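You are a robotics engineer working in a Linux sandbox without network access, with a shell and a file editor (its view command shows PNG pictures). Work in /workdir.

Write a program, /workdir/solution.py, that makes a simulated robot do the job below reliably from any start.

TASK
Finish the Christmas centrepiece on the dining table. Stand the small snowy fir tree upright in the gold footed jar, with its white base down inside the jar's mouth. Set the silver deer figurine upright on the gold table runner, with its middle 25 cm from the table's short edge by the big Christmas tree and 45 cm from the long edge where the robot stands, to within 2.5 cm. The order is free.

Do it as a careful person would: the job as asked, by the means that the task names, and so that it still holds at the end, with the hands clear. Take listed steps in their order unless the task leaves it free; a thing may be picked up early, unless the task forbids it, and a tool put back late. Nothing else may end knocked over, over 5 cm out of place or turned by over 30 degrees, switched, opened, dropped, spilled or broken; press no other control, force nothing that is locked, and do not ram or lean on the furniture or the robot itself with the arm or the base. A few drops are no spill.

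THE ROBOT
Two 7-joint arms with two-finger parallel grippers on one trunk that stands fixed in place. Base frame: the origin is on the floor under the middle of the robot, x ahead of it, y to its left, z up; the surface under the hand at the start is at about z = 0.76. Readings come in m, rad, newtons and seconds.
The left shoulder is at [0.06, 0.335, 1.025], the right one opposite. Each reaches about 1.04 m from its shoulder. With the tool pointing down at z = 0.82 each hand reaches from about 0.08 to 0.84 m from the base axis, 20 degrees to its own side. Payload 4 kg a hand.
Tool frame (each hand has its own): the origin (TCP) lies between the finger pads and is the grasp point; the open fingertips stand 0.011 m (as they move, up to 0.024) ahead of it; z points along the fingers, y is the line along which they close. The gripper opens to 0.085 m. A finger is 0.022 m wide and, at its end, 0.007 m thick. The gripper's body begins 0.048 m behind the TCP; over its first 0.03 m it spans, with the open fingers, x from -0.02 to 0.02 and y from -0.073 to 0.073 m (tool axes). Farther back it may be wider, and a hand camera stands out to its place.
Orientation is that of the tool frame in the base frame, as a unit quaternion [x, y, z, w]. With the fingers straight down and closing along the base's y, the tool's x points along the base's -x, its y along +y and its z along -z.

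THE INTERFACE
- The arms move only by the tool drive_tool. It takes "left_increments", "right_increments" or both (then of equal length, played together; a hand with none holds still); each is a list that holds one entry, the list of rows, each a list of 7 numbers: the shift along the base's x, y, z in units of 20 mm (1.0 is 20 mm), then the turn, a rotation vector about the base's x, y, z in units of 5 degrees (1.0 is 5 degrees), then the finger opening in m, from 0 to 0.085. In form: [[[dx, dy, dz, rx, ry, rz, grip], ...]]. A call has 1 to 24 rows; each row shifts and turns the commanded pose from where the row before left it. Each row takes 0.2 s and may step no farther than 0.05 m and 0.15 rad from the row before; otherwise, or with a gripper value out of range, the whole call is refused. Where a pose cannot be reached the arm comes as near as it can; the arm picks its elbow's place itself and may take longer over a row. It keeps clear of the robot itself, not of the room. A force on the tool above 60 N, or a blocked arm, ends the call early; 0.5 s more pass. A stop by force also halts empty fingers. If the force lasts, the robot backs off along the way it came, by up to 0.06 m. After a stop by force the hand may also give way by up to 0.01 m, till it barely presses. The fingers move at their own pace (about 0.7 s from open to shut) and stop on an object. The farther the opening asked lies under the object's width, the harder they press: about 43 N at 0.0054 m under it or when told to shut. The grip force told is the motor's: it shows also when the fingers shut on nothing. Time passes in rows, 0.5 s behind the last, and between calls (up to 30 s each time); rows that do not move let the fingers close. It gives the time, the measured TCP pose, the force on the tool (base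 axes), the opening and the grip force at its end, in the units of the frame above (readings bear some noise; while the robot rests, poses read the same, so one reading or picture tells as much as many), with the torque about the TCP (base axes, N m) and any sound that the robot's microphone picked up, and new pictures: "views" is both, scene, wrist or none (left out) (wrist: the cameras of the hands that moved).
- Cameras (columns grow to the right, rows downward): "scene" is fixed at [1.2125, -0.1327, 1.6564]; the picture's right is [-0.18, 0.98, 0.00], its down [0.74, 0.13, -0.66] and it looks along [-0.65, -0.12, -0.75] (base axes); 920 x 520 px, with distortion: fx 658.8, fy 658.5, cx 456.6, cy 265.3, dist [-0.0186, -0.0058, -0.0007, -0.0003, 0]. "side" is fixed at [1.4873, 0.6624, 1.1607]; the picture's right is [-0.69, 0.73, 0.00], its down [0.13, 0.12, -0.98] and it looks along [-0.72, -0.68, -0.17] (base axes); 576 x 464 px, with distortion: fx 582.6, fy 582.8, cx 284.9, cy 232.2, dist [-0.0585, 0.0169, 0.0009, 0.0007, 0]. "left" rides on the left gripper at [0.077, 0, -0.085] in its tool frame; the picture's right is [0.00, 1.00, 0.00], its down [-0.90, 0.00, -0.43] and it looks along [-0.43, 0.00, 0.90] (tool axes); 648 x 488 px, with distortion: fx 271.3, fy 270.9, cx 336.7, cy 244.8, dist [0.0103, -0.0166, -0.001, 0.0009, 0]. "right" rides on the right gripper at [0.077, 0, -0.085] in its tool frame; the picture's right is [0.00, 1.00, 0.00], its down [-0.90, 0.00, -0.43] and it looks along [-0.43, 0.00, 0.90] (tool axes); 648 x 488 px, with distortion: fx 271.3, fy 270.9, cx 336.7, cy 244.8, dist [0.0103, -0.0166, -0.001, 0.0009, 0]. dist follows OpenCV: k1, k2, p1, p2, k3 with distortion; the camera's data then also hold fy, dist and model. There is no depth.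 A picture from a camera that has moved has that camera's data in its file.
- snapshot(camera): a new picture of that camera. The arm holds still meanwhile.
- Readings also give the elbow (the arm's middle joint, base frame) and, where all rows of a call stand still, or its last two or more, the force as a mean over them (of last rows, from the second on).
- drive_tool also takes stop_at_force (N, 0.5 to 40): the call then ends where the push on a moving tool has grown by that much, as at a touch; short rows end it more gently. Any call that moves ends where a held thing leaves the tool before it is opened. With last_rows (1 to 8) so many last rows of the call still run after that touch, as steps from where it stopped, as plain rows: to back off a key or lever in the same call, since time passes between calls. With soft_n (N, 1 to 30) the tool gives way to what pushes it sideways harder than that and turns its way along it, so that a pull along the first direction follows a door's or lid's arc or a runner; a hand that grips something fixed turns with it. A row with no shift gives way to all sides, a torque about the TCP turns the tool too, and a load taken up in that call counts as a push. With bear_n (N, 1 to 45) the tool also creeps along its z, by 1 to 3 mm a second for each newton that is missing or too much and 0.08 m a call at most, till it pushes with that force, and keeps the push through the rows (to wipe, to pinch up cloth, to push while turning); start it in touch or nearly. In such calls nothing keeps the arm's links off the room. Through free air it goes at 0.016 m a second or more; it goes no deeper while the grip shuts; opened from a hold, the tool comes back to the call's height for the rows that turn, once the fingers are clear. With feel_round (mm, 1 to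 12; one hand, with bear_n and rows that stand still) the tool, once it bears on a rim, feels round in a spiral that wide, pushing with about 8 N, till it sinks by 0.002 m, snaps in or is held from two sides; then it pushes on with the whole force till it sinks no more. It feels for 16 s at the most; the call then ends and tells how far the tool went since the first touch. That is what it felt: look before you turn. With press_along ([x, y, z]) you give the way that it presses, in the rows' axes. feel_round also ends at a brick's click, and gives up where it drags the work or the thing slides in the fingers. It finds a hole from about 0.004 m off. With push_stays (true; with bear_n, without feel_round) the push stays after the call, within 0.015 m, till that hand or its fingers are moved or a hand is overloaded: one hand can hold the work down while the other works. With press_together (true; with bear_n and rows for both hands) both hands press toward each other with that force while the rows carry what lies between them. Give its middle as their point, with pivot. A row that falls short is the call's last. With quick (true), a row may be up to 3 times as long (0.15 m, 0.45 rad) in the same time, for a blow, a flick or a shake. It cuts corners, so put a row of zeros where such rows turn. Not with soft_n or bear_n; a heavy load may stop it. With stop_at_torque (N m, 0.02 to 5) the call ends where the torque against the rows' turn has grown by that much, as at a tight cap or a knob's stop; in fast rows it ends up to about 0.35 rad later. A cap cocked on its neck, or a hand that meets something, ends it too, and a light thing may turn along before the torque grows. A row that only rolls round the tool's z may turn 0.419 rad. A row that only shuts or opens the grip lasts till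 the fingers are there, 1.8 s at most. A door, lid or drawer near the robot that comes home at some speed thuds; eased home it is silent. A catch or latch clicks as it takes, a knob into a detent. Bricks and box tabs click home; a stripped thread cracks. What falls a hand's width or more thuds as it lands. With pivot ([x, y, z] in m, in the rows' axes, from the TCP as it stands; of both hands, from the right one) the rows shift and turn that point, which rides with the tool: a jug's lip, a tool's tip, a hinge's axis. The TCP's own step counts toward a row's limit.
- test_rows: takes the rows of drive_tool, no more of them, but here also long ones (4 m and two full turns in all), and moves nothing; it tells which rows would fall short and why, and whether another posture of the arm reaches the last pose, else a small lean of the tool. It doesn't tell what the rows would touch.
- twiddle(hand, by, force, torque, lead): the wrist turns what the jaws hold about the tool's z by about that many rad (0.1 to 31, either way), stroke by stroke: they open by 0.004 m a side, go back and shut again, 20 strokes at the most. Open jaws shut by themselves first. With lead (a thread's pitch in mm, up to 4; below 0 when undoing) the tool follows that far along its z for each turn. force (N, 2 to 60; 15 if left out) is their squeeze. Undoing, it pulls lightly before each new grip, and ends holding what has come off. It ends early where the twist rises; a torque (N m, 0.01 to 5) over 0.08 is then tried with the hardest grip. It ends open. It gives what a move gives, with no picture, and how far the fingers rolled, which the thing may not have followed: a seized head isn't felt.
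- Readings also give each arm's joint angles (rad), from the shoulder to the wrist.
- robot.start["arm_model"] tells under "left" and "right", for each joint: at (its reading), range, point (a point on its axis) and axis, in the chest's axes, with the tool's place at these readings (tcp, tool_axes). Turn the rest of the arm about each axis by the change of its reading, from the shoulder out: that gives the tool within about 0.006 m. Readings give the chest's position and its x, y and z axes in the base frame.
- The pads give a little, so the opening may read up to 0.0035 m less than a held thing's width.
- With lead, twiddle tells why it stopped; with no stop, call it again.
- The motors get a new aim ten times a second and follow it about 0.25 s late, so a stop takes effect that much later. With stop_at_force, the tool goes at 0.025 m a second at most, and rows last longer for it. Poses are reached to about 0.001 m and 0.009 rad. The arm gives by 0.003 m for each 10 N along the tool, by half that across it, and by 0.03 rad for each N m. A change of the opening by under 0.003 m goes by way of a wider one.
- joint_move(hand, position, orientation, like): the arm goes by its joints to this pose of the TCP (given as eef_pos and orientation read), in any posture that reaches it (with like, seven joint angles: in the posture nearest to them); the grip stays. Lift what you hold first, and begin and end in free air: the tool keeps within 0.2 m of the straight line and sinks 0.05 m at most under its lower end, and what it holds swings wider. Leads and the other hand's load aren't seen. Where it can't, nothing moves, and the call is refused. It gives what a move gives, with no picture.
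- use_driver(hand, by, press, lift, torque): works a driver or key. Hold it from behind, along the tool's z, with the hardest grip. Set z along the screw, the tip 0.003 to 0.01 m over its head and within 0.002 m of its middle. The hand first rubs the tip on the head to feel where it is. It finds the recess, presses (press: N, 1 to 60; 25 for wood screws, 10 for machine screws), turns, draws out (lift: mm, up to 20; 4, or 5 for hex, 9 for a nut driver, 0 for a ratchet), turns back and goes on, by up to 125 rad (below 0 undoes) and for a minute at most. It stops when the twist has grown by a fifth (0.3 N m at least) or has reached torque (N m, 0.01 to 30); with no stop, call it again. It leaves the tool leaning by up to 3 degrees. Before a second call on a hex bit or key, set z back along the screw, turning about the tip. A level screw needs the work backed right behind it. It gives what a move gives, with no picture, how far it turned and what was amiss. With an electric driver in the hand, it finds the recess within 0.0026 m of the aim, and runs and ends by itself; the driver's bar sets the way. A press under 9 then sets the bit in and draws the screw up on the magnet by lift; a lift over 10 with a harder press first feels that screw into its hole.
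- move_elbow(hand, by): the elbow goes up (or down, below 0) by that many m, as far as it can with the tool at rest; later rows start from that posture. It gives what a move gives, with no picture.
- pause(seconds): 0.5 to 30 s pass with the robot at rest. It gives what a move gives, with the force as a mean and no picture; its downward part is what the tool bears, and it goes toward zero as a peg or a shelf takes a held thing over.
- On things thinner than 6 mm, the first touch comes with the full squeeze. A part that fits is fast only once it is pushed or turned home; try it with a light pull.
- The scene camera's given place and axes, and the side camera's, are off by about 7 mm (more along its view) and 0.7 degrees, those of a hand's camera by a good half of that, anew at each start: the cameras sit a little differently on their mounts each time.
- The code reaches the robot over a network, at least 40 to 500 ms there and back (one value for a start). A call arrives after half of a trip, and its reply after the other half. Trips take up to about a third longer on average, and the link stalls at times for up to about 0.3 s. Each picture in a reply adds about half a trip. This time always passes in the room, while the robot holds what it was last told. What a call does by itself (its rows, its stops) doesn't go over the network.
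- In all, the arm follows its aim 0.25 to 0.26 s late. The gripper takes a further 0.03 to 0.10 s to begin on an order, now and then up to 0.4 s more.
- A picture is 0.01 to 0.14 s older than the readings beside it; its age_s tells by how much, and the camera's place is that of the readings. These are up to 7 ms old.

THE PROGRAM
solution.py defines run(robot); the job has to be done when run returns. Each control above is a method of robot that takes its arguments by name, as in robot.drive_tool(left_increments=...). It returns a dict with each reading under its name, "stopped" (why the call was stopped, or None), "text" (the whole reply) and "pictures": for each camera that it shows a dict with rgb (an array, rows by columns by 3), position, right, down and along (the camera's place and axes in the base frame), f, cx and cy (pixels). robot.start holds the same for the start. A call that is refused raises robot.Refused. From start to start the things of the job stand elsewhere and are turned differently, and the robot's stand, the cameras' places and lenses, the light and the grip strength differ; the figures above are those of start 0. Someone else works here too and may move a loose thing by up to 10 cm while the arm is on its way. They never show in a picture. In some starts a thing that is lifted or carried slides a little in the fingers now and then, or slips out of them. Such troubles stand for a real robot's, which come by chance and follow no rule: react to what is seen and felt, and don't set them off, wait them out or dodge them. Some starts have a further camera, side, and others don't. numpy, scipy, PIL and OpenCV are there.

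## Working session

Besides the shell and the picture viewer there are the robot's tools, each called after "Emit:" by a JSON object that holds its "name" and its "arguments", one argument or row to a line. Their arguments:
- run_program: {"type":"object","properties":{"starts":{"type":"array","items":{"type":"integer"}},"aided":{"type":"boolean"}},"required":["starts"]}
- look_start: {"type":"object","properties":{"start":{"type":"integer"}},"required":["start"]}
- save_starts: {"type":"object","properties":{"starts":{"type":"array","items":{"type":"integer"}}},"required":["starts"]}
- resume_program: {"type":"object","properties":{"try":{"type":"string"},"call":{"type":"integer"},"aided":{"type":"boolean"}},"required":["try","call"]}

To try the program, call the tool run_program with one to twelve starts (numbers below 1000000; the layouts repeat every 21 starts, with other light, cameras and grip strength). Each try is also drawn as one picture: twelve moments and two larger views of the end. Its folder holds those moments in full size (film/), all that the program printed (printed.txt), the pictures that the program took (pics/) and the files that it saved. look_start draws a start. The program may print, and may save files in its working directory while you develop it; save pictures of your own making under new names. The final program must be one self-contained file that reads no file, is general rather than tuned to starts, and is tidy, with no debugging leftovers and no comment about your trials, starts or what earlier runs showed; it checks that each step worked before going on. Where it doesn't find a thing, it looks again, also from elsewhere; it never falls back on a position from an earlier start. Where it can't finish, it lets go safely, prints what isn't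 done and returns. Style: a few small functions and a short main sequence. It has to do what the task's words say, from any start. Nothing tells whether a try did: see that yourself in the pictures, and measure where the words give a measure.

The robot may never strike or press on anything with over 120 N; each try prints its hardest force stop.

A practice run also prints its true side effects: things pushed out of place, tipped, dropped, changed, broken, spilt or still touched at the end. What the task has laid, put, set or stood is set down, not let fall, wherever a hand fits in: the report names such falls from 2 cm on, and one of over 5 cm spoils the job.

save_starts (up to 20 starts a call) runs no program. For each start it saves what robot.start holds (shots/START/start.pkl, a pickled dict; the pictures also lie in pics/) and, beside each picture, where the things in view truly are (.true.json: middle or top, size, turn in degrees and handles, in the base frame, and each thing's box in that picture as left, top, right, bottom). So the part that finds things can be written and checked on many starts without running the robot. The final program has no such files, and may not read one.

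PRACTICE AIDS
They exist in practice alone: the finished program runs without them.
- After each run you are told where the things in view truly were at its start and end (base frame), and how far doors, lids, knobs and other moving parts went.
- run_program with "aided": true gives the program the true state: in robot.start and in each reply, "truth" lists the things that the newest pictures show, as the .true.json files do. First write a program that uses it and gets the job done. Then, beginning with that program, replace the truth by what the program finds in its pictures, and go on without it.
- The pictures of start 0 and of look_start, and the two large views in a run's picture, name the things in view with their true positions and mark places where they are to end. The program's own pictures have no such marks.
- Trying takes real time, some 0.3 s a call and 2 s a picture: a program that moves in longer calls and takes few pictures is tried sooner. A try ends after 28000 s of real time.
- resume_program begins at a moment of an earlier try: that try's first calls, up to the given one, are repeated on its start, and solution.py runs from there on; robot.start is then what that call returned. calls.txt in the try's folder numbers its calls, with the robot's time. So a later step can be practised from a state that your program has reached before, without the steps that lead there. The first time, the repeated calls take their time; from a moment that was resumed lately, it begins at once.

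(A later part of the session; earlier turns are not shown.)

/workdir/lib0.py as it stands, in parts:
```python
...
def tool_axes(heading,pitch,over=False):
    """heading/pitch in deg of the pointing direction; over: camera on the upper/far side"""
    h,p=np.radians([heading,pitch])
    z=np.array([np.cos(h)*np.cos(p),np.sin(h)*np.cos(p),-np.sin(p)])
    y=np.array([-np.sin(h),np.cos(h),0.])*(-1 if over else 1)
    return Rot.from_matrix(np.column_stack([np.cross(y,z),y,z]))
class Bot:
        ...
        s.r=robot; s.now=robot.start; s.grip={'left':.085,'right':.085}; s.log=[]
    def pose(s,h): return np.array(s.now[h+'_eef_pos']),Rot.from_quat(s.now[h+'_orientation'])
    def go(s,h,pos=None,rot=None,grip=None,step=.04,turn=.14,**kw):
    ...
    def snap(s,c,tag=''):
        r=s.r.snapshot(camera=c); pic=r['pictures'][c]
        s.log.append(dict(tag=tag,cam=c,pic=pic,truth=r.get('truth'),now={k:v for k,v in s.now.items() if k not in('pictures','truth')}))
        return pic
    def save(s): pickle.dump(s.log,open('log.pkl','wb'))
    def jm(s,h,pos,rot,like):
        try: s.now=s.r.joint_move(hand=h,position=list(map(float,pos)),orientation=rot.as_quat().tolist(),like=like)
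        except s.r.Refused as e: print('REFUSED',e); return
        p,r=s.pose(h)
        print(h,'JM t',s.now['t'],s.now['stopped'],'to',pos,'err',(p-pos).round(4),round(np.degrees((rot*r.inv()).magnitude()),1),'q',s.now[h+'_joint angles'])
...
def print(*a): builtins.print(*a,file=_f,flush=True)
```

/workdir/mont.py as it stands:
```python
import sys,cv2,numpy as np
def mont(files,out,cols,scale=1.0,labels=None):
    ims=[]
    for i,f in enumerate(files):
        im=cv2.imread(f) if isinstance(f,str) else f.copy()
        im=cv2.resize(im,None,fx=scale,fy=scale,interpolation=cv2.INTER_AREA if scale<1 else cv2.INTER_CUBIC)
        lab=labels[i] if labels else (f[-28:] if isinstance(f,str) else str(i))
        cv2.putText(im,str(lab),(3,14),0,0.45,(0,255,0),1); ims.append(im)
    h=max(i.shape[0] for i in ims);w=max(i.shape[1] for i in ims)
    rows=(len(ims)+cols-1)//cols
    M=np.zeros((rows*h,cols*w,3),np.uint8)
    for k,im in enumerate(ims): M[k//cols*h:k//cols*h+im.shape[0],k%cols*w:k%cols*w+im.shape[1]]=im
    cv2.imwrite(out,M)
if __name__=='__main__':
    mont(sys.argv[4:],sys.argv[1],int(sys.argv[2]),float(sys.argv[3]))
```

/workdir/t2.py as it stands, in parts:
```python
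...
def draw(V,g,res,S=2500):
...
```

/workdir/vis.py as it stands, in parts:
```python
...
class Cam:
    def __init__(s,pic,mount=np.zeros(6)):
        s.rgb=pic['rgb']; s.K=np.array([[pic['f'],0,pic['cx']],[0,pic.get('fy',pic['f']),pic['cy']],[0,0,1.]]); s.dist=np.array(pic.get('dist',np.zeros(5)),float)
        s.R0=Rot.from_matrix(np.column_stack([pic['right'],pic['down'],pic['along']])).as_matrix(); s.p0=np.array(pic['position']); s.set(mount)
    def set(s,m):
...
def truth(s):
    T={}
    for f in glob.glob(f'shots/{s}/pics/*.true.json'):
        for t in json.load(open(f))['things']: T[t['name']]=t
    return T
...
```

View /workdir/v/a.png

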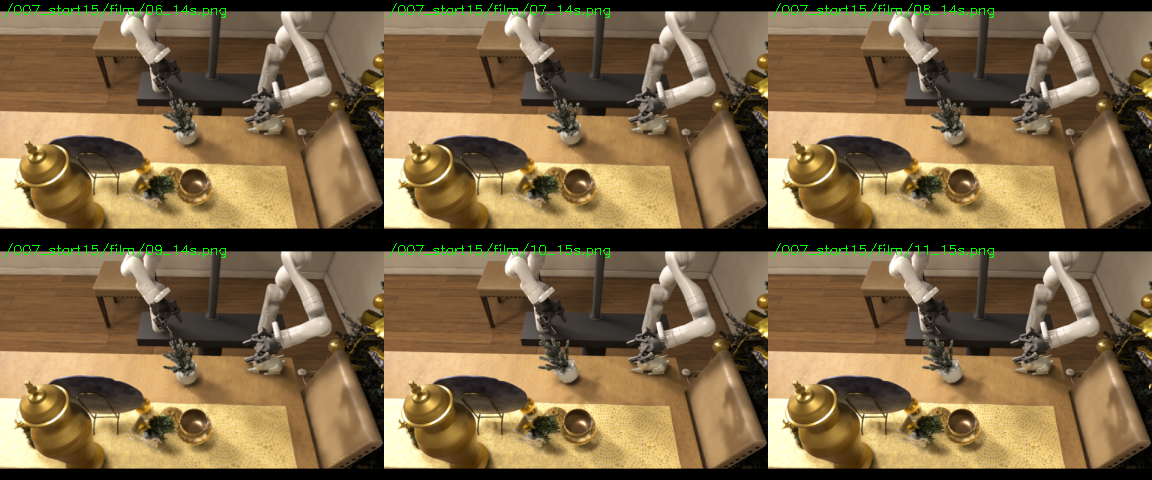

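```bash
cd /workdir; cat > p2.py <<'E'
def run(robot):
    b=Bot(robot)
    def tr(tag):
        b.snap('right',tag); return [t for t in b.log[-1]['truth'] if t['name'].startswith('deer')][0]
    def mf():
        b.now=robot.pause(seconds=3); return np.array(b.now['left_mean force'])
    for h in('left','right'):
        p,r=b.pose(h); b.go(h,[p[0],p[1],1.16])
    b.jm('left',[.45,.2,1.17],tool_axes(90,90,0),[0.18,0.25,-0.2,1.18,0.05,1.72,1.21])
    b.jm('right',[.62,-.06,1.13],tool_axes(110,45,1),[-0.3,0.8,-0.3,.9,-0.71,1.7,1.9])
    for pitch,fw,z in((90,.047,.125),(90,.047,.115),(78,.047,.125),(78,.047,.115),(78,.052,.13),(65,.047,.12),(65,.042,.11),(50,.042,.105),(78,.042,.105),(90,.044,.105)):
        t=tr('rest')
        for _ in range(2):
            g=np.array([*t['centre'][:2],.76])+Rot.from_euler('z',t['yaw'],degrees=True).apply([fw,0,z]); R=tool_axes(t['yaw']+180,pitch,0)
            b.go('left',g-R.apply([0,0,.1]),R); t=tr('pre')
        b.snap('left','pre'); f0=mf()
        b.go('left',g,step=.01,stop_at_force=4); t1=tr('open'); e=b.pose('left')[0]-g;b.snap('left','open')
        b.go('left',grip=0); gap=b.now['left_finger_gap']
        b.go('left',g+[0,0,.05],step=.01); t2=tr('held'); f1=mf(); b.snap('left','held')
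        b.go('left',[.52,.1,g[2]+.05],step=.02);b.go('left',[.45,.15,g[2]+.05],tool_axes(90,pitch,0),step=.02); b.now=robot.pause(seconds=10); t3=tr('held')
        print('##',pitch,fw,z,'short',e.round(3),'open',(np.array(t1['centre'])-t['centre']).round(3),'tilt',t2['tilt'],t3['tilt'],'dyaw',t2['yaw']-t['yaw'],(np.array(t2['centre'])-t['centre']-[0,0,.05]).round(3),'gap',gap,b.now['left_finger_gap'],b.now['left_grip_force'],'w',(f1-f0).round(1))
        b.go('left',[.45,.15,g[2]-.005],step=.005,stop_at_force=6)
        b.go('left',grip=.085)
        b.go('left',b.pose('left')[0]-R.apply([0,0,.1]),step=.02)
    b.save()
E
cat lib0.py p2.py > solution.py
```

```text
(no output)
```

Emit:
{"name": "run_program", "arguments": {
  "starts": [5],
  "aided": true
}}

```text
start 5: the program ran to its end; ended at 378 s after 224 calls; force stops 0; side effects: none; picture: runs/009_start5/film.png
truly, at the start (base frame, m): small snowy fir tree middle [0.39, -0.24, 0.905], turned 85.0 degrees; jar top [0.79, -0.198, 0.803], turned -90.0 degrees; deer figurine middle [0.411, 0.18, 0.844], turned -90.0 degrees; table runner middle [0.796, -0.663, 0.761], its own corners [[0.623, 0.255, 0.761], [0.622, -1.577, 0.761], [0.967, -1.579, 0.761], [0.967, 0.252, 0.761]], 100% lying open; glitter bauble middle [0.446, 0.463, 1.035], turned -11.0 degrees; jar lid middle [0.72, -0.307, 0.816], turned -50.0 degrees; hammered ball ornament middle [0.666, -0.447, 0.798], turned -120.0 degrees; pine sprig middle [0.831, -0.353, 0.913], turned -115.0 degrees; footed jar middle [0.79, -0.198, 0.829], turned -90.0 degrees; tuft of snow batting middle [0.816, -0.382, 0.823]; toy sleigh middle [0.807, -0.399, 0.831], turned -115.0 degrees
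truly, at the end (base frame, m): small snowy fir tree middle [0.39, -0.24, 0.905], turned 85.0 degrees; jar top [0.79, -0.198, 0.803], turned -90.0 degrees; deer figurine middle [0.45, 0.197, 0.844], turned -90.0 degrees; table runner middle [0.796, -0.663, 0.761], its own corners [[0.623, 0.255, 0.761], [0.622, -1.577, 0.761], [0.967, -1.579, 0.761], [0.967, 0.252, 0.761]], 100% lying open; glitter bauble middle [0.446, 0.463, 1.035], turned -11.0 degrees; footed jar middle [0.79, -0.198, 0.829], turned -90.0 degrees; pine sprig middle [0.831, -0.353, 0.913], turned -115.0 degrees; bauble middle [0.344, 0.561, 0.912], turned -28.0 degrees; jar lid middle [0.72, -0.307, 0.816], turned -50.0 degrees
```

```bash
cd /workdir; grep -h '##\|fell\|moved\|REF\|leave\|left the' runs/009*/out.txt
```

```text
## 90 0.047 0.125 short [ 0. -0. -0.] open [0. 0. 0.] tilt 10 12 dyaw 0.0 [-0.001 -0.008 -0.007] gap 0.0344 0.0344 43.1 w [-0.   0.  -3.4]
## 90 0.047 0.115 short [ 0. -0. -0.] open [0. 0. 0.] tilt 0 0 dyaw 0.0 [-0.001  0.     0.001] gap 0.0323 0.0323 41.8 w [ 0.2 -0.2 -3.5]
## 78 0.047 0.125 short [ 0.    -0.    -0.001] open [0. 0. 0.] tilt 8 8 dyaw 0.0 [ 0.    -0.006 -0.005] gap 0.0346 0.0346 42.9 w [ 0.1  0.1 -3.2]
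## 78 0.047 0.115 short [-0.001  0.     0.003] open [0. 0. 0.] tilt 0 1 dyaw 0.0 [ 0.     0.    -0.002] gap 0.0353 0.0354 41.3 w [-0.  -0.2 -3.4]
## 78 0.052 0.13 short [-0.     0.    -0.001] open [0. 0. 0.] tilt 8 11 dyaw 0.0 [ 0.    -0.007 -0.005] gap 0.0343 0.0343 43.7 w [-0.   0.2 -3.3]
## 65 0.047 0.12 short [-0.    -0.004  0.007] open [0. 0. 0.] tilt 1 1 dyaw 0.0 [ 0.     0.004 -0.007] gap 0.0347 0.0339 43.8 w [-0.1  0.  -3.3]
## 65 0.042 0.11 short [ 0.001 -0.008  0.017] open [0. 0. 0.] tilt 0 1 dyaw 0.0 [-0.001  0.007 -0.018] gap 0.0344 0.0344 43.4 w [ 0.1 -0.1 -3.4]
## 50 0.042 0.105 short [-0.001 -0.014  0.018] open [0.001 0.001 0.   ] tilt 0 1 dyaw 0.0 [ 0.001  0.016 -0.018] gap 0.0267 0.0267 43.3 w [ 0.2  0.  -3.2]
## 78 0.042 0.105 short [ 0.001 -0.003  0.011] open [0. 0. 0.] tilt 1 1 dyaw 0.0 [-0.001  0.003 -0.01 ] gap 0.035 0.035 41.3 w [ 0.   0.  -3.3]
## 90 0.044 0.105 short [-0.001  0.001  0.003] open [0. 0. 0.] tilt 0 0 dyaw 0.0 [ 0.001  0.004 -0.006] gap 0.0309 0.0309 43.0 w [-0.  -0.  -3.5]
```

```bash
cd /workdir; mkdir -p src; cat > src/a_head.py <<'E'
"""Stand the small fir in the footed jar, then set the deer on the table runner."""
from itertools import combinations, product

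import cv2
import numpy as np
from scipy.ndimage import map_coordinates
from scipy.optimize import least_squares
from scipy.spatial import ConvexHull
from scipy.spatial.transform import Rotation

TABLE_Z = 0.76
OPEN = 0.085
HANDS = ("left", "right")
UP = np.array([0.0, 0.0, 1.0])


class Trouble(Exception):
    """A step did not work out."""


# ---------------------------------------------------------------- poses (4 x 4 matrices)

def pose(place=(0, 0, 0), turn=Rotation.identity()):
    matrix = np.eye(4)
    matrix[:3, :3], matrix[:3, 3] = turn.as_matrix(), place
    return matrix


def euler(axes, *degrees):
    return Rotation.from_euler(axes, np.squeeze(degrees), degrees=True)


def pointing(place, heading, pitch, roll=0):
    """Tool pose, camera on top, that points along heading and down by pitch (degrees)."""
    return pose(place, euler("ZYZ", heading, 90 + pitch, 180 + roll))


def shifted(at, by):
    return pose(by) @ at


def placed(at, points):
    return np.asarray(points) @ at[:3, :3].T + at[:3, 3]


def nudged(at, change):
    """The pose shifted by change[:3] and turned about its origin by the vector change[3:]."""
    return pose(at[:3, 3] + change[:3], Rotation.from_rotvec(change[3:]) * Rotation.from_matrix(at[:3, :3]))


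def difference(start, end):
    """The change that nudges start to end."""
    return np.r_[end[:3, 3] - start[:3, 3], Rotation.from_matrix(end[:3, :3] @ start[:3, :3].T).as_rotvec()]


def near(a, b, distance, degrees):
    change = difference(a, b)
    return np.linalg.norm(change[:3]) < distance and np.linalg.norm(change[3:]) < np.radians(degrees)


def tilt(at):
    return np.degrees(np.arccos(np.clip(at[2, 2], -1, 1)))


def unit(vectors):
    return vectors / (np.linalg.norm(vectors, axis=-1, keepdims=True) + 1e-12)


E
cat > src/b_shape.py <<'E'
# ---------------------------------------------------------------- shapes (given in mm)

def lathe(profile, base=(0, 0, 0), axis=UP):
    """Surface points and normals of a profile of (height, radius) turned about an axis."""
    profile = np.array(profile, float)
    length = np.r_[0, np.cumsum(np.linalg.norm(np.diff(profile, axis=0), axis=1))]
    steps = np.linspace(0, length[-1], int(length[-1] / 4) + 2)
    height, radius = (np.interp(steps, length, column)[:, None, None] for column in profile.T)
    side = unit(np.cross(axis, [0.6, 0.8, 0.1]))
    angles = np.linspace(0, 2 * np.pi, 16 + int(radius.max()) // 2, endpoint=False)[:, None]
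    out = np.cos(angles) * side + np.sin(angles) * np.cross(axis, side)
    normals = unit(np.gradient(height, axis=0) * out - np.gradient(radius, axis=0) * axis)
    return (base + height * axis + radius * out).reshape(-1, 3) / 1000, normals.reshape(-1, 3)


def limb(row):
    """A rod with round ends from (x, y, z, radius) of either end."""
    (a, ra), (b, rb) = (row[:3], row[3]), (row[4:7], row[7])
    arc = np.linspace(0, np.pi / 2, 6)
    profile = np.r_[ra * np.c_[-np.cos(arc), np.sin(arc)],
                    rb * np.c_[np.sin(arc), np.cos(arc)] + [np.linalg.norm(b - a), 0]]
    return lathe(profile, a, unit(b - a))


class Shape:
    """A thing made of convex parts. Its origin lies under its middle as it stands."""

    def __init__(self, name, limbs, grasps, base=None):
        limbs = np.array(limbs, float)
        parts = [limb(row) for row in limbs] + ([lathe(base)] if base else [])
        self.name, self.grasps = name, grasps
        self.points, self.normals = (np.concatenate(column) for column in zip(*parts))
        self.cuts = np.cumsum([len(points) for points, _ in parts])[:-1]
        self.core = np.concatenate([(limbs[:, :3] * (1 - t) + limbs[:, 4:7] * t) / 1000 for t in (0.4, 0.7, 1)])
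        if base:
            self.core = np.r_[self.core, (parts[-1][0] - 0.008 * parts[-1][1])[::89]]

    def rests(self):
        """Poses on the table: upright, and lying on each large face of the hull."""
        hull = ConvexHull(self.points)
        a, b, c = self.points[hull.simplices].transpose(1, 0, 2)
        downs = [-UP]
        for normal in hull.equations[np.linalg.norm(np.cross(b - a, c - a), axis=1) > 0.002, :3]:
            if max(normal @ down for down in downs) < 0.97:
                downs.append(normal)
        turns = [Rotation.align_vectors(-UP, down)[0] for down in downs]
        return [pose(UP * (TABLE_Z - turn.apply(self.points)[:, 2].min()), euler("z", yaw) * turn)
                for turn in turns for yaw in range(0, 360, 12)]


E
cat > src/c_models.py <<'E'
FIR_LIMBS=[[x0-26,y0+4,z0,10,x1-26,y1+4,z1,8] for x1,y1,z1,x0,y0,z0 in [(-20,27,280,5,15,210),(-17,-2,265,3,10,210),(17,-2,250,15,8,180),(1,-24,224,10,0,170),(-2,68,217,10,15,170),(-32,52,206,5,15,170),(35,50,205,15,15,170),(-73,-3,177,0,3,120),(-52,25,163,0,5,130),(-62,42,120,0,10,110),(-39,66,146,0,20,115),(-22,82,120,10,20,110),(56,98,170,40,20,120),(59,-13,187,35,-5,120),(10,-93,185,20,-30,115),(-41,-82,183,15,-30,115),(15,-50,180,25,-20,120),(5,12,210,20,5,110),(50,-40,160,30,-15,110),(50,30,165,30,5,110),(72,15,135,35,0,105)]]
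POT=[(0,0),(0,30),(4,39),(12,46),(24,51),(45,53),(92,55),(104,35),(106,0)]
DEER_MID=[[35,0,35,32,-50,0,34,33],[40,0,45,25,44,0,115,14],[45,0,130,17,80,0,161,6],[-82,0,50,9,-95,0,62,5]]
DEER_SIDE=[[-30,18,28,26,-58,18,28,26],[42,10,45,18,42,15,25,22],[55,29,18,11,92,29,14,8],[-70,40,9,8,5,49,7,6],[35,8,142,6,-12,34,134,4],[-12,34,134,4,-61,36,146,3]]
def deer_limbs(mid,side): return list(mid)+list(side)+[np.multiply(r,[1,-1,1,1]*2) for r in side]
FIR=Shape('fir',FIR_LIMBS,[],POT)
DEER=Shape('deer',deer_limbs(DEER_MID,DEER_SIDE),[])


E
cat > src/d_see.py <<'E'
# ---------------------------------------------------------------- pictures

def tool_pose(readings, hand):
    return pose(readings[hand + "_eef_pos"], Rotation.from_quat(readings[hand + "_orientation"]))


def gripper_parts(readings, hand):
    """Corners of boxes that cover a gripper."""
    half = readings[hand + "_finger_gap"] / 2
    boxes = [((-0.04, 0.04), (-0.045, 0.045), (-0.09, -0.062))]
    for side in (-1, 1):
        boxes.append(((-0.014, 0.014), (side * (half - 0.003), side * (half + 0.013)), (-0.04, 0.027 - 0.25 * half)))
        boxes.append(((-0.023, 0.023), (side * (half - 0.012), side * (half + 0.043)), (-0.09, -0.022 - 0.25 * half)))
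    return [placed(tool_pose(readings, hand), list(product(*box))) for box in boxes]


def sample(image, pixels):
    return map_coordinates(image, [pixels[..., 1], pixels[..., 0]], order=1, output=np.float32)


class View:
    """A hand camera's picture. Wood, runner and gold are warm in it; fir and deer are not."""

    def __init__(self, picture, readings, mount):
        self.rgb, self.dist = picture["rgb"], np.array(picture.get("dist", np.zeros(5)), float)
        self.lens = np.array([[picture["f"], 0, picture["cx"]],
                              [0, picture.get("fy", picture["f"]), picture["cy"]], [0, 0, 1]])
        axes = np.column_stack([picture["right"], picture["down"], picture["along"]])
        self.camera = pose(picture["position"], Rotation.from_matrix(axes)) @ mount
        red, green, blue = cv2.split(np.log(cv2.GaussianBlur(self.rgb.astype(np.float32), (0, 0), 0.8) + 25))
        self.warmth, self.light = np.minimum(red - blue, 0.6), np.exp(green / 2) / 16
        self.free = 1 - self.covered([part for hand in HANDS for part in gripper_parts(readings, hand)])

    def project(self, points):
        local = (points - self.camera[:3, 3]) @ self.camera[:3, :3]
        x, y = (local[..., i] / np.maximum(local[..., 2], 0.002) for i in (0, 1))
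        k1, k2, p1, p2, k3 = self.dist
        r = np.minimum(x * x + y * y, 3)
        gain = 1 + r * (k1 + r * (k2 + r * k3)) + np.clip(2 * p1 * y + 2 * p2 * x, -0.1, 0.1)
        return np.stack([x * gain + p2 * r, y * gain + p1 * r], -1) * np.diag(self.lens)[:2] + self.lens[:2, 2]

    def covered(self, parts):
        """Mask of the pixels that these convex parts cover."""
        mask = np.zeros(self.rgb.shape[:2], np.uint8)
        for points in parts:
            if ((points - self.camera[:3, 3]) @ self.camera[:3, 2]).max() > 0:
                cv2.fillConvexPoly(mask, cv2.convexHull(self.project(points).round().astype(np.int32)), 1)
        return mask

    def features(self):
        """Rays (camera axes) and descriptors of the picture's key points."""
        grey = cv2.cvtColor(self.rgb, cv2.COLOR_RGB2GRAY)
        sift = cv2.SIFT_create(contrastThreshold=0.02, enable_precise_upscale=True)
        keys, descriptors = sift.detectAndCompute(grey, cv2.erode(self.free, np.ones((41, 41))))
        flat = cv2.undistortPoints(np.array([key.pt for key in keys]), self.lens, self.dist)[:, 0]
        return unit(np.c_[flat, np.ones(len(flat))]), descriptors

    def coolness(self):
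        """How much less warm each pixel is than its surroundings, from -1 to 1."""
        free = self.free.astype(np.float32)
        around = cv2.GaussianBlur(self.warmth * free, (0, 0), 40) / (cv2.GaussianBlur(free, (0, 0), 40) + 1e-6)
        return np.tanh((around - self.warmth - 0.03) / 0.1) * free


def calibrate(views):
    """The camera's error on its mount: that for which rays to matched key points meet."""
    pairs = []
    for (a, rays_a, marks_a), (b, rays_b, marks_b) in combinations([(v.camera, *v.features()) for v in views], 2):
        matches = [best for best, other in cv2.BFMatcher().knnMatch(marks_a, marks_b, k=2)
                   if best.distance < 0.7 * other.distance]
        pairs.append((a, rays_a[[m.queryIdx for m in matches]], b, rays_b[[m.trainIdx for m in matches]]))

    def misses(change):
        mount, angles = nudged(pose(), change), []
        for a, rays_a, b, rays_b in pairs:
            a, b = a @ mount, b @ mount
            rays_a, rays_b, line = rays_a @ a[:3, :3].T, rays_b @ b[:3, :3].T, b[:3, 3] - a[:3, 3]
            plane_a, plane_b = np.cross(line, rays_a), np.cross(line, rays_b)
            angles.append((plane_a * rays_b).sum(1) / np.sqrt((plane_a ** 2 + plane_b ** 2).sum(1)))
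        return np.concatenate(angles + [0.1 * change]) * 1000

    change = np.zeros(6)
    for spread in (7, 1.5):
        change = least_squares(misses, change, loss="cauchy", f_scale=spread, x_scale=0.005).x
    if (abs(misses(change)) < 2).sum() < 100 or abs(change).max() > 0.03:
        raise Trouble("a hand camera could not be calibrated")
    return nudged(pose(), change)


# ---------------------------------------------------------------- finding things

def outline(shape, at, view):
    """Surface points on the shape's visible outline, their pixels and the outward directions there."""
    points, normals = placed(at, shape.points), shape.normals @ at[:3, :3].T
    clear = view.free * (1 - view.covered(np.split(points, shape.cuts)))
    index = np.flatnonzero(abs((unit(points - view.camera[:3, 3]) * normals).sum(1)) < 0.17)
    pixels = view.project(points[index])
    out = unit(view.project(points[index] + 0.001 * normals[index]) - pixels)
    seen = sample(clear, pixels + 2.5 * out) * sample(clear, pixels + 5 * out) * sample(view.free, pixels - 4 * out) > 0.9
    return index[seen], pixels[seen], out[seen]


def edges(view, pixels, out, reach):
    """Where an edge from cool to warm crosses each outward line, and how clear it is (0 to 1)."""
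    offsets = np.linspace(-reach, reach, 25)
    line = pixels[:, None] + offsets[:, None] * out[:, None]
    warmer, lighter = (sample(image, line + 1.5 * out[:, None]) - sample(image, line - 1.5 * out[:, None])
                       for image in (view.warmth, view.light))
    contrast = np.maximum(warmer + 0.5 * abs(lighter), 0)
    best = (contrast * np.exp(-(offsets / reach) ** 2)).argmax(1)
    rows = np.arange(len(pixels))
    return line[rows, best], np.minimum(contrast[rows, best] / 0.15, 1)


def fit(shape, at, views, reaches=(12, 9, 6, 4, 4, 3, 3)):
    """Pull the shape's outline onto the pictures' edges. Gives the pose and the share that fits."""
    for reach in reaches:
        slopes, gaps, weights = [], [], []
        for view in views:
            index, pixels, out = outline(shape, at, view)
            found, clearness = edges(view, pixels, out, reach)
            moves = [view.project(placed(nudged(at, step), shape.points[index])) - pixels for step in np.eye(6) * 1e-4]
            slopes.append((np.array(moves) * out).sum(2).T / 1e-4)
            gaps.append(((found - pixels) * out).sum(1))
            weights.append(clearness ** 2)
        slopes, gaps, weights = map(np.concatenate, (slopes, gaps, weights))
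        change = np.zeros(6)
        for _ in range(4):
            weighted = slopes.T * weights / (1 + ((gaps - slopes @ change) * 3 / reach) ** 2)
            change = np.linalg.solve(weighted @ slopes + np.diag([1e5] * 3 + [1e3] * 3), weighted @ gaps)
        at = nudged(at, change)
    return at, (weights * (abs(gaps) < 1.6)).sum() / max(len(gaps), 300)


def locate(shape, views, guesses, span):
    """Best fit among the guessed poses, each tried at all shifts up to span along x, y and z."""
    cell = 0.008
    cores = np.array([placed(guess, shape.core) for guess in guesses])
    low, high = cores.min((0, 1)) - span - cell, cores.max((0, 1)) + span + 2 * cell
    grid = np.stack(np.meshgrid(*map(np.arange, low, high, [cell] * 3), indexing="ij"), -1)
    volume = sum(sample(view.coolness(), view.project(grid)) for view in views)
    strides = np.array(volume.strides) // volume.itemsize
    shifts = np.array(list(product(*(range(-int(s / cell), int(s / cell) + 1) for s in span))))
    ranked = []
    for guess, core in zip(guesses, cores):
        scores = volume.take((((core - low) / cell).round().astype(int) @ strides)[:, None] + shifts @ strides).sum(0)
        ranked.append((scores.max(), shifted(guess, shifts[scores.argmax()] * cell)))
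    starts = []
    for _, at in sorted(ranked, key=lambda entry: -entry[0]):
        if len(starts) < 5 and not any(near(at, other, 0.03, 20) for other in starts):
            starts.append(at)
    return max((fit(shape, at, views) for at in starts), key=lambda result: result[1])


E
cat > dev.py <<'E'
import glob,pickle,time,sys
for f in sorted(glob.glob('/workdir/src/[a-y]_*.py')): exec(compile(open(f).read(),f,'exec'))
from mont import mont
from vis import truth
np.set_printoptions(precision=1,suppress=True,linewidth=170)
def truepose(t):
    at=pose([*t['centre'][:2],TABLE_Z],euler('z',t['yaw']))
    return at@pose([.026,-.004,0]) if 'fir' in t['name'] else at
def load(run,n=None):
    L=[l for l in pickle.load(open(run+'/log.pkl','rb')) if l['cam'] in HANDS]; M={}
    for h in HANDS:
        vs=[]
        for l in L:
            if l['cam']==h:
                v=View(l['pic'],l['now'],pose())
                if all(np.linalg.norm(v.camera[:3,3]-u.camera[:3,3])>.03 for u in vs): vs.append(v)
        M[h]=calibrate(vs[:n])
    out=[]
    for l in L:
        v=View(l['pic'],l['now'],M[l['cam']]); v.tag=l['tag'];v.hand=l['cam'];v.truth=l.get('truth');v.now=l['now']; out.append(v)
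    return out
def overlay(v,items,crop=None,S=1):
    im=v.rgb[...,::-1].copy(); im[v.free==0]=im[v.free==0]//2+np.uint8([60,0,0])
    pts=[outline(s,a,v)[1] for s,a in items]; o=np.zeros(2)
    if crop:
        q=v.project(placed(items[0][1],items[0][0].points)).clip(0,[648,488]); c=(q.min(0)+q.max(0))/2; half=max((q.max(0)-q.min(0)).max()/2+10,40); o=c-half; S=crop/2/half
        im=cv2.warpAffine(im,np.array([[S,0,-o[0]*S],[0,S,-o[1]*S]]),(crop,crop),flags=cv2.INTER_CUBIC)
    for p,col in zip(pts,[(0,0,255),(255,0,0),(0,255,0)]):
        for u in ((p-o)*S).round().astype(int): cv2.circle(im,tuple(map(int,u)),1 if crop else 0,col,-1)
    return im
def err(a,b):
    d=difference(a,b); return np.r_[d[:3]*1000,np.degrees(d[3:])]
E
cat > t7.py <<'E'
from dev import *
D={s:load(r) for s,r in [(s,f'runs/006_start{s}') for s in(4,9,15,17)]+[(2,'runs/004_start2')]}
pickle.dump(D,open('D.pkl','wb'))
for s,V in D.items():
    T=truth(s); S=[v for v in V if v.tag=='survey']
    if not S: continue
    for sh,n in((FIR,'small snowy fir tree'),(DEER,'deer figurine')):
        t0=time.time(); G=[shifted(g,[.5,0,0]) for g in sh.rests()]
        at,q=locate(sh,S,G,np.array([.3,.45,0])); print(s,sh.name,len(G),err(truepose(T[n]),at),round(q,2),round(time.time()-t0,1))
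E
python3 t7.py
```

```text
4 fir 540 [ 0.1  0.1 -0.6 -0.   0.3  0.7] 0.64 7.2
4 deer 390 [-0.1  0.9  4.2  0.6 -0.  -0. ] 0.81 4.7
9 fir 540 [214.3  55.5  31.8 -77.2 -47.8 -52.2] 0.27 5.5
9 deer 390 [0.3 0.5 1.9 0.8 0.  0. ] 0.75 3.4
15 fir 540 [-0.4 -0.4 -1.3 -0.1  0.   0.7] 0.75 7.3
15 deer 390 [  90.7 -396.1  156.4   47.4  173.1   -7.4] 0.29 5.0
17 fir 540 [-1.  -2.3 -0.9 -0.5  0.4  0.3] 0.76 6.9
17 deer 390 [-0.1  0.5  0.9  0.6 -0.2 -0. ] 0.7 4.9
```

```bash
cd /workdir; cat > t8.py <<'E'
from dev import *
D=pickle.load(open('D.pkl','rb'))
def refine(limbs,base,obs,reaches,sym=None):
    limbs=np.array(limbs,float); l0=limbs.copy()
    for reach in reaches:
        sh=Shape('',limbs,[],base); part=np.searchsorted(sh.cuts,np.arange(len(sh.points)),side='right'); I=[];G=[];W=[]
        for at,v in obs:
            i,px,out=outline(sh,at,v); f,c=edges(v,px,out,reach)
            P=placed(at,sh.points[i]); sc=((v.project(P+.001*sh.normals[i]@at[:3,:3].T)-px)*out).sum(1)
            I.append(i);G.append(((f-px)*out).sum(1)/sc);W.append(c**2*np.minimum(sc,1.2)**2)
        I,G,W=map(np.concatenate,(I,G,W)); W=W/(1+(G/(reach*.6))**2)
        for k,r in enumerate(limbs):
            m=part[I]==k; p=sh.points[I[m]]*1000;n=np.c_[sh.normals[I[m]],np.ones(m.sum())]; ax=r[4:7]-r[:3]; t=((p-r[:3])@ax/(ax@ax)).clip(0,1)[:,None]
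            A=np.c_[n*(1-t),n*t]; r+=np.linalg.solve(A.T*W[m]@A+3*np.eye(8),A.T*W[m]@G[m]+.3*(l0[k]-r)); r[[3,7]]=r[[3,7]].clip(2.5)
        if sym:
            a,b=sym; limbs[:a,[1,5]]=0; mir=np.array([1,-1,1,1]*2); limbs[a:a+b]=(limbs[a:a+b]+limbs[a+b:]*mir)/2; limbs[a+b:]=limbs[a:a+b]*mir
    for k,r in enumerate(limbs[:sum(sym)] if sym else limbs): m=part[I]==k; print(r.round().astype(int).tolist(),', #',m.sum(),np.median(abs(G[m])).round(1))
    if base:
        m=part[I]==len(limbs); z=sh.points[I,2]*1000; side=m&(z>15)&(z<80); A=np.c_[sh.normals[I[side],:2],np.ones(side.sum())]; print('pot shift',np.linalg.solve(A.T*W[side]@A,A.T*W[side]@G[side]))
        print([(z0,round(float(np.median(G[k])),1),int(k.sum())) for z0 in range(0,104,6) for k in [m&(z>=z0)&(z<z0+6)&(W>.2)] if k.any()])
    return limbs
ob=lambda n:[(truepose(truth(s)[n]),v) for s,V in D.items() for v in V]
of,od=ob('small snowy fir tree'),ob('deer figurine')
F=Shape('',refine(FIR_LIMBS,POT,of,[6,6,5,5,4,4,4,3,3,3]),[],POT)
E=Shape('',refine(deer_limbs(DEER_MID,DEER_SIDE),None,od,[6,6,6,5,5,5,4,4,4,3,3,3],(len(DEER_MID),len(DEER_SIDE))),[])
mont([overlay(of[i][1],[(F,of[i][0])],370) for i in(6,12,17,26,31,36,46,52,55,77)]+[overlay(od[i][1],[(E,od[i][0])],370) for i in(2,7,83,88,97)],'v/a.png',5)
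E
python3 t8.py
```

```text
[-21, 15, 211, 13, -47, 32, 281, 6] , # 2218 0.6
[-26, 13, 209, 8, -42, 1, 264, 9] , # 1023 0.5
[-8, 7, 182, 11, -8, 0, 250, 8] , # 1097 0.6
[-19, -3, 168, 6, -25, -22, 223, 8] , # 695 0.6
[-12, 27, 162, 15, -29, 76, 216, 7] , # 1813 0.6
[-20, 21, 169, 9, -59, 56, 205, 8] , # 1524 0.6
[-7, 26, 164, 12, 9, 56, 205, 7] , # 1002 0.8
[-28, 9, 117, 11, -101, 1, 176, 8] , # 2238 0.6
[-26, 7, 131, 11, -78, 29, 162, 7] , # 1022 0.4
[-27, 12, 108, 10, -92, 49, 122, 6] , # 1507 0.7
[-30, 22, 114, 9, -66, 72, 146, 7] , # 1384 0.6
[-9, 29, 108, 10, -50, 89, 119, 7] , # 1583 0.6
[16, 26, 116, 10, 30, 104, 171, 5] , # 2620 0.7
[7, -5, 120, 12, 35, -10, 186, 8] , # 1370 0.8
[0, -26, 116, 5, -15, -89, 181, 12] , # 2752 0.7
[-6, -34, 114, 6, -67, -80, 179, 7] , # 2752 0.5
[1, -16, 121, 13, -11, -47, 177, 8] , # 594 0.6
[-4, 11, 110, 12, -25, 17, 209, 10] , # 219 0.6
[2, -10, 112, 11, 30, -36, 156, 9] , # 888 0.6
[8, 9, 109, 8, 24, 31, 167, 8] , # 420 0.8
[9, 4, 106, 9, 38, 16, 120, 15] , # 1257 1.0
pot shift [0.9 0.1 0.8]
[(0, -1.7, 10), (6, -1.2, 911), (12, 0.0, 1221), (18, 0.0, 1192), (24, 0.4, 451), (30, 0.7, 798), (36, 0.7, 381), (42, 0.8, 696), (48, 0.7, 295), (54, 0.7, 561), (60, 0.7, 264), (66, 0.7, 530), (72, 0.7, 260), (78, 0.7, 515), (84, 0.7, 257), (90, 0.5, 111), (96, 0.0, 2)]
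[33, 0, 28, 35, -62, 0, 30, 33] , # 4624 0.4
[43, 0, 43, 24, 44, 0, 115, 14] , # 1100 0.5
[44, 0, 133, 19, 79, 0, 163, 7] , # 3450 0.5
[-86, 0, 48, 10, -94, 0, 58, 5] , # 1070 0.3
[-30, 24, 21, 25, -53, 11, 24, 38] , # 2733 0.6
[30, 16, 43, 22, 40, 14, 24, 26] , # 1461 0.6
[44, 30, 10, 14, 94, 29, 12, 7] , # 3815 0.5
[-68, 38, 9, 11, 6, 50, 8, 6] , # 2840 0.5
[32, 11, 147, 4, -15, 33, 133, 4] , # 2310 0.6
[-25, 36, 133, 4, -61, 36, 147, 2] , # 1851 0.5
```

View /workdir/v/a.png

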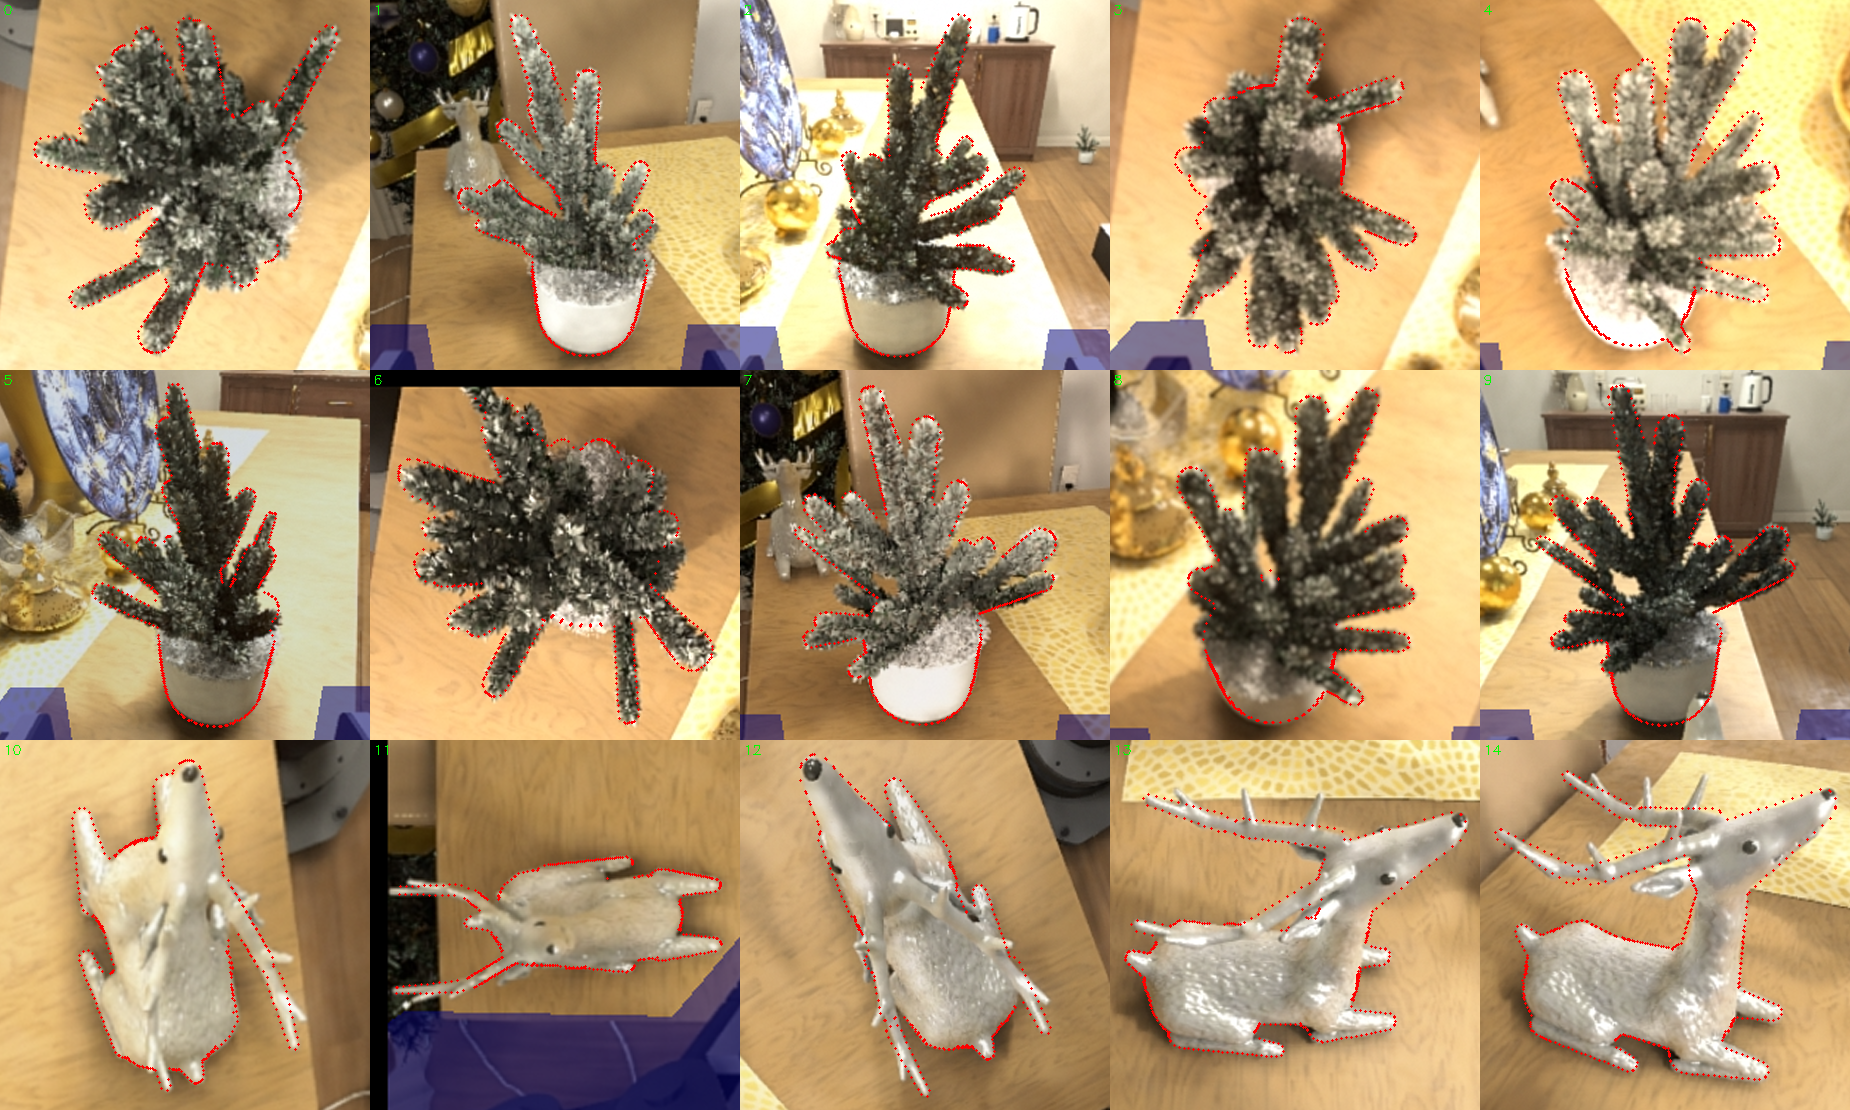

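```bash
cd /workdir; cat > src/c_models.py <<'E'
def mirrored(limbs):
    return limbs + [np.multiply(row, [1, -1, 1, 1] * 2) for row in limbs]


FIR = Shape(
    "fir",
    limbs=[(-22, 15, 211, 13, -48, 32, 281, 6), (-27, 13, 209, 8, -43, 1, 264, 9),
           (-9, 7, 182, 11, -9, 0, 250, 8), (-20, -3, 168, 6, -26, -22, 223, 8),
           (-13, 27, 162, 15, -30, 76, 216, 7), (-21, 21, 169, 9, -60, 56, 205, 8),
           (-8, 26, 164, 12, 8, 56, 205, 7), (-29, 9, 117, 11, -102, 1, 176, 8),
           (-27, 7, 131, 11, -79, 29, 162, 7), (-28, 12, 108, 10, -93, 49, 122, 6),
           (-31, 22, 114, 9, -67, 72, 146, 7), (-10, 29, 108, 10, -51, 89, 119, 7),
           (15, 26, 116, 10, 29, 104, 171, 5), (6, -5, 120, 12, 34, -10, 186, 8),
           (-1, -26, 116, 5, -16, -89, 181, 12), (-7, -34, 114, 6, -68, -80, 179, 7),
           (0, -16, 121, 13, -12, -47, 177, 8), (-5, 11, 110, 12, -26, 17, 209, 10),
           (1, -10, 112, 11, 29, -36, 156, 9), (7, 9, 109, 8, 23, 31, 167, 8)],
    base=[(0, 0), (0, 29), (4, 37), (12, 46), (24, 51.5), (45, 53.7), (92, 55.7), (106, 42), (116, 0)],
    grasps=[])
DEER = Shape(
    "deer",
    limbs=[(33, 0, 28, 35, -62, 0, 30, 33), (43, 0, 43, 24, 44, 0, 115, 14),
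           (44, 0, 133, 19, 79, 0, 163, 7), (-86, 0, 48, 10, -94, 0, 58, 5)]
    + mirrored([(-30, 24, 21, 25, -53, 11, 24, 38), (30, 16, 43, 22, 40, 14, 24, 26),
                (44, 30, 10, 14, 94, 29, 12, 7), (-68, 38, 9, 11, 6, 50, 8, 6),
                (32, 11, 147, 4, -19, 35, 132, 4), (-19, 35, 132, 4, -61, 36, 147, 3)]),
    grasps=[pointing((0.047, 0, 0.118), 180, 80)])
RIM_Z, RIM_RADIUS, JAR_FLOOR_Z = TABLE_Z + 0.135, 0.061, TABLE_Z + 0.043


E
python3 - <<'E'
import re
s=open('src/b_shape.py').read()
s=s.replace("        self.cuts =","        self.points[:, 2] = np.maximum(self.points[:, 2], 0)\n        self.cuts =")
s=s.replace("[::89]]\n","[::89]]\n        air = self.points + 0.025 * self.normals\n        air = air[(KDTree(self.points).query(air)[0] > 0.02) & (air[:, 2] > 0)]\n        self.air = air[np.linspace(0, len(air) - 1, len(self.core)).astype(int)]\n")
open('src/b_shape.py','w').write(s)
s=open('src/a_head.py').read().replace("import ConvexHull","import ConvexHull, KDTree");open('src/a_head.py','w').write(s)
s=open('src/d_see.py').read()
s=s.replace("placed(guess, shape.core) for","placed(guess, np.r_[shape.core, shape.air]) for")
s=s.replace("""    volume = sum(sample(view.coolness(), view.project(grid)) for view in views)
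""","""    cool, seen = sum(np.array([sample(image, pixels) for image in (view.coolness(), view.free)])
                     for view in views for pixels in [view.project(grid)])
    volume = cool / (seen + 0.5)
    signs = np.repeat(np.float32([1, -0.6]), len(shape.core))
""")
s=s.replace("scores = volume.take((((core - low) / cell).round().astype(int) @ strides)[:, None] + shifts @ strides).sum(0)","scores = signs @ volume.take((((core - low) / cell).round().astype(int) @ strides)[:, None] + shifts @ strides)")
open('src/d_see.py','w').write(s)
E
sed -i 's/\.026,-.004/.027,-.004/' dev.py
cat > t9.py <<'E'
from dev import *
from t2 import draw
D=pickle.load(open('D.pkl','rb'))
def jarxy(s):
    c=truth(s)['table runner']['own_corners'][3]; return np.array([round(c[0]-.177,2),c[1]-.45,0])
for s,V in D.items():
    T=truth(s); S=[v for v in V if v.tag=='survey']
    if not S: continue
    for sh,n in((FIR,'small snowy fir tree'),(DEER,'deer figurine')):
        t0=time.time(); G=[shifted(g,[.5,0,0]) for g in sh.rests()]
        at,q=locate(sh,S,G,np.array([.3,.45,0])); print(s,sh.name,len(G),err(truepose(T[n]),at),round(q,2),round(time.time()-t0,1))
res=.003;g=[np.arange(-.1,.16,res),np.arange(-.24,.02,res),np.arange(0,.26,res)]
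P=np.stack(np.meshgrid(*g,indexing='ij'),-1)+[0,0,.76];n=0;m=0
for s,V in D.items():
    for v in V:
        uv=v.project(P+jarxy(s)); f=v.rgb.astype(float); bg=((f[...,0]-f[...,1]>8)&(f[...,0]>90))|(f[...,0]>170)
        n=n+sample(bg*v.free,uv); m=m+sample(v.free,uv)
mont(draw(n/m<.2,g,res,1800),'v/a.png',3,labels=['yz','xz','xy'])
a=np.linspace(0,2*np.pi,120,endpoint=False);ring=np.c_[np.cos(a),np.sin(a),0*a]
np.set_printoptions(precision=2)
for z in(.890,.892,.894,.896,.898):
    row=[]
    for r in np.arange(.056,.0641,.001):
        tot=[]
        for s,V in D.items():
            for v in V:
                p=v.project(ring*r+jarxy(s)+[0,0,z]); t=unit(np.roll(p,1,0)-np.roll(p,-1,0))[:,::-1]*[1,-1]
                if sample(v.free,p).min()>.9: tot.append(np.minimum(abs(sample(v.light,p+t)-sample(v.light,p-t))/.1,1).mean())
        row.append(np.mean(tot))
    print(z,np.array(row))
E
python3 t9.py
```

```text
4 fir 570 [-0.1 -0.3 -0.6 -0.2  0.1  0.1] 0.72 9.9
4 deer 360 [-0.4  0.9  0.7  0.2  0.1  0.1] 0.96 6.3
9 fir 570 [-1.4 -1.7 -0.3 -0.   0.5  0.1] 0.68 9.9
9 deer 360 [ 0.1 -0.3 -0.6 -0.2 -0.1  0.1] 0.95 6.6
15 fir 570 [-0.1 -1.7 -0.4 -0.2 -0.   0.2] 0.83 10.7
15 deer 360 [ 373.9 -729.4   94.   -82.   -90.2   99.7] 0.49 4.6
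17 fir 570 [-0.8 -0.4  0.  -0.2  0.3 -0. ] 0.88 7.9
17 deer 360 [ 0.   0.7  0.3  0.5 -0.1 -0.1] 0.93 5.6
0.89 [0.46 0.47 0.47 0.44 0.42 0.42 0.42 0.43 0.43]
0.892 [0.51 0.54 0.56 0.56 0.52 0.48 0.46 0.44 0.42]
0.894 [0.57 0.63 0.67 0.68 0.65 0.58 0.49 0.43 0.39]
0.896 [0.6  0.71 0.75 0.75 0.71 0.63 0.55 0.46 0.38]
0.898 [0.56 0.65 0.71 0.7  0.66 0.61 0.55 0.48 0.4 ]
```

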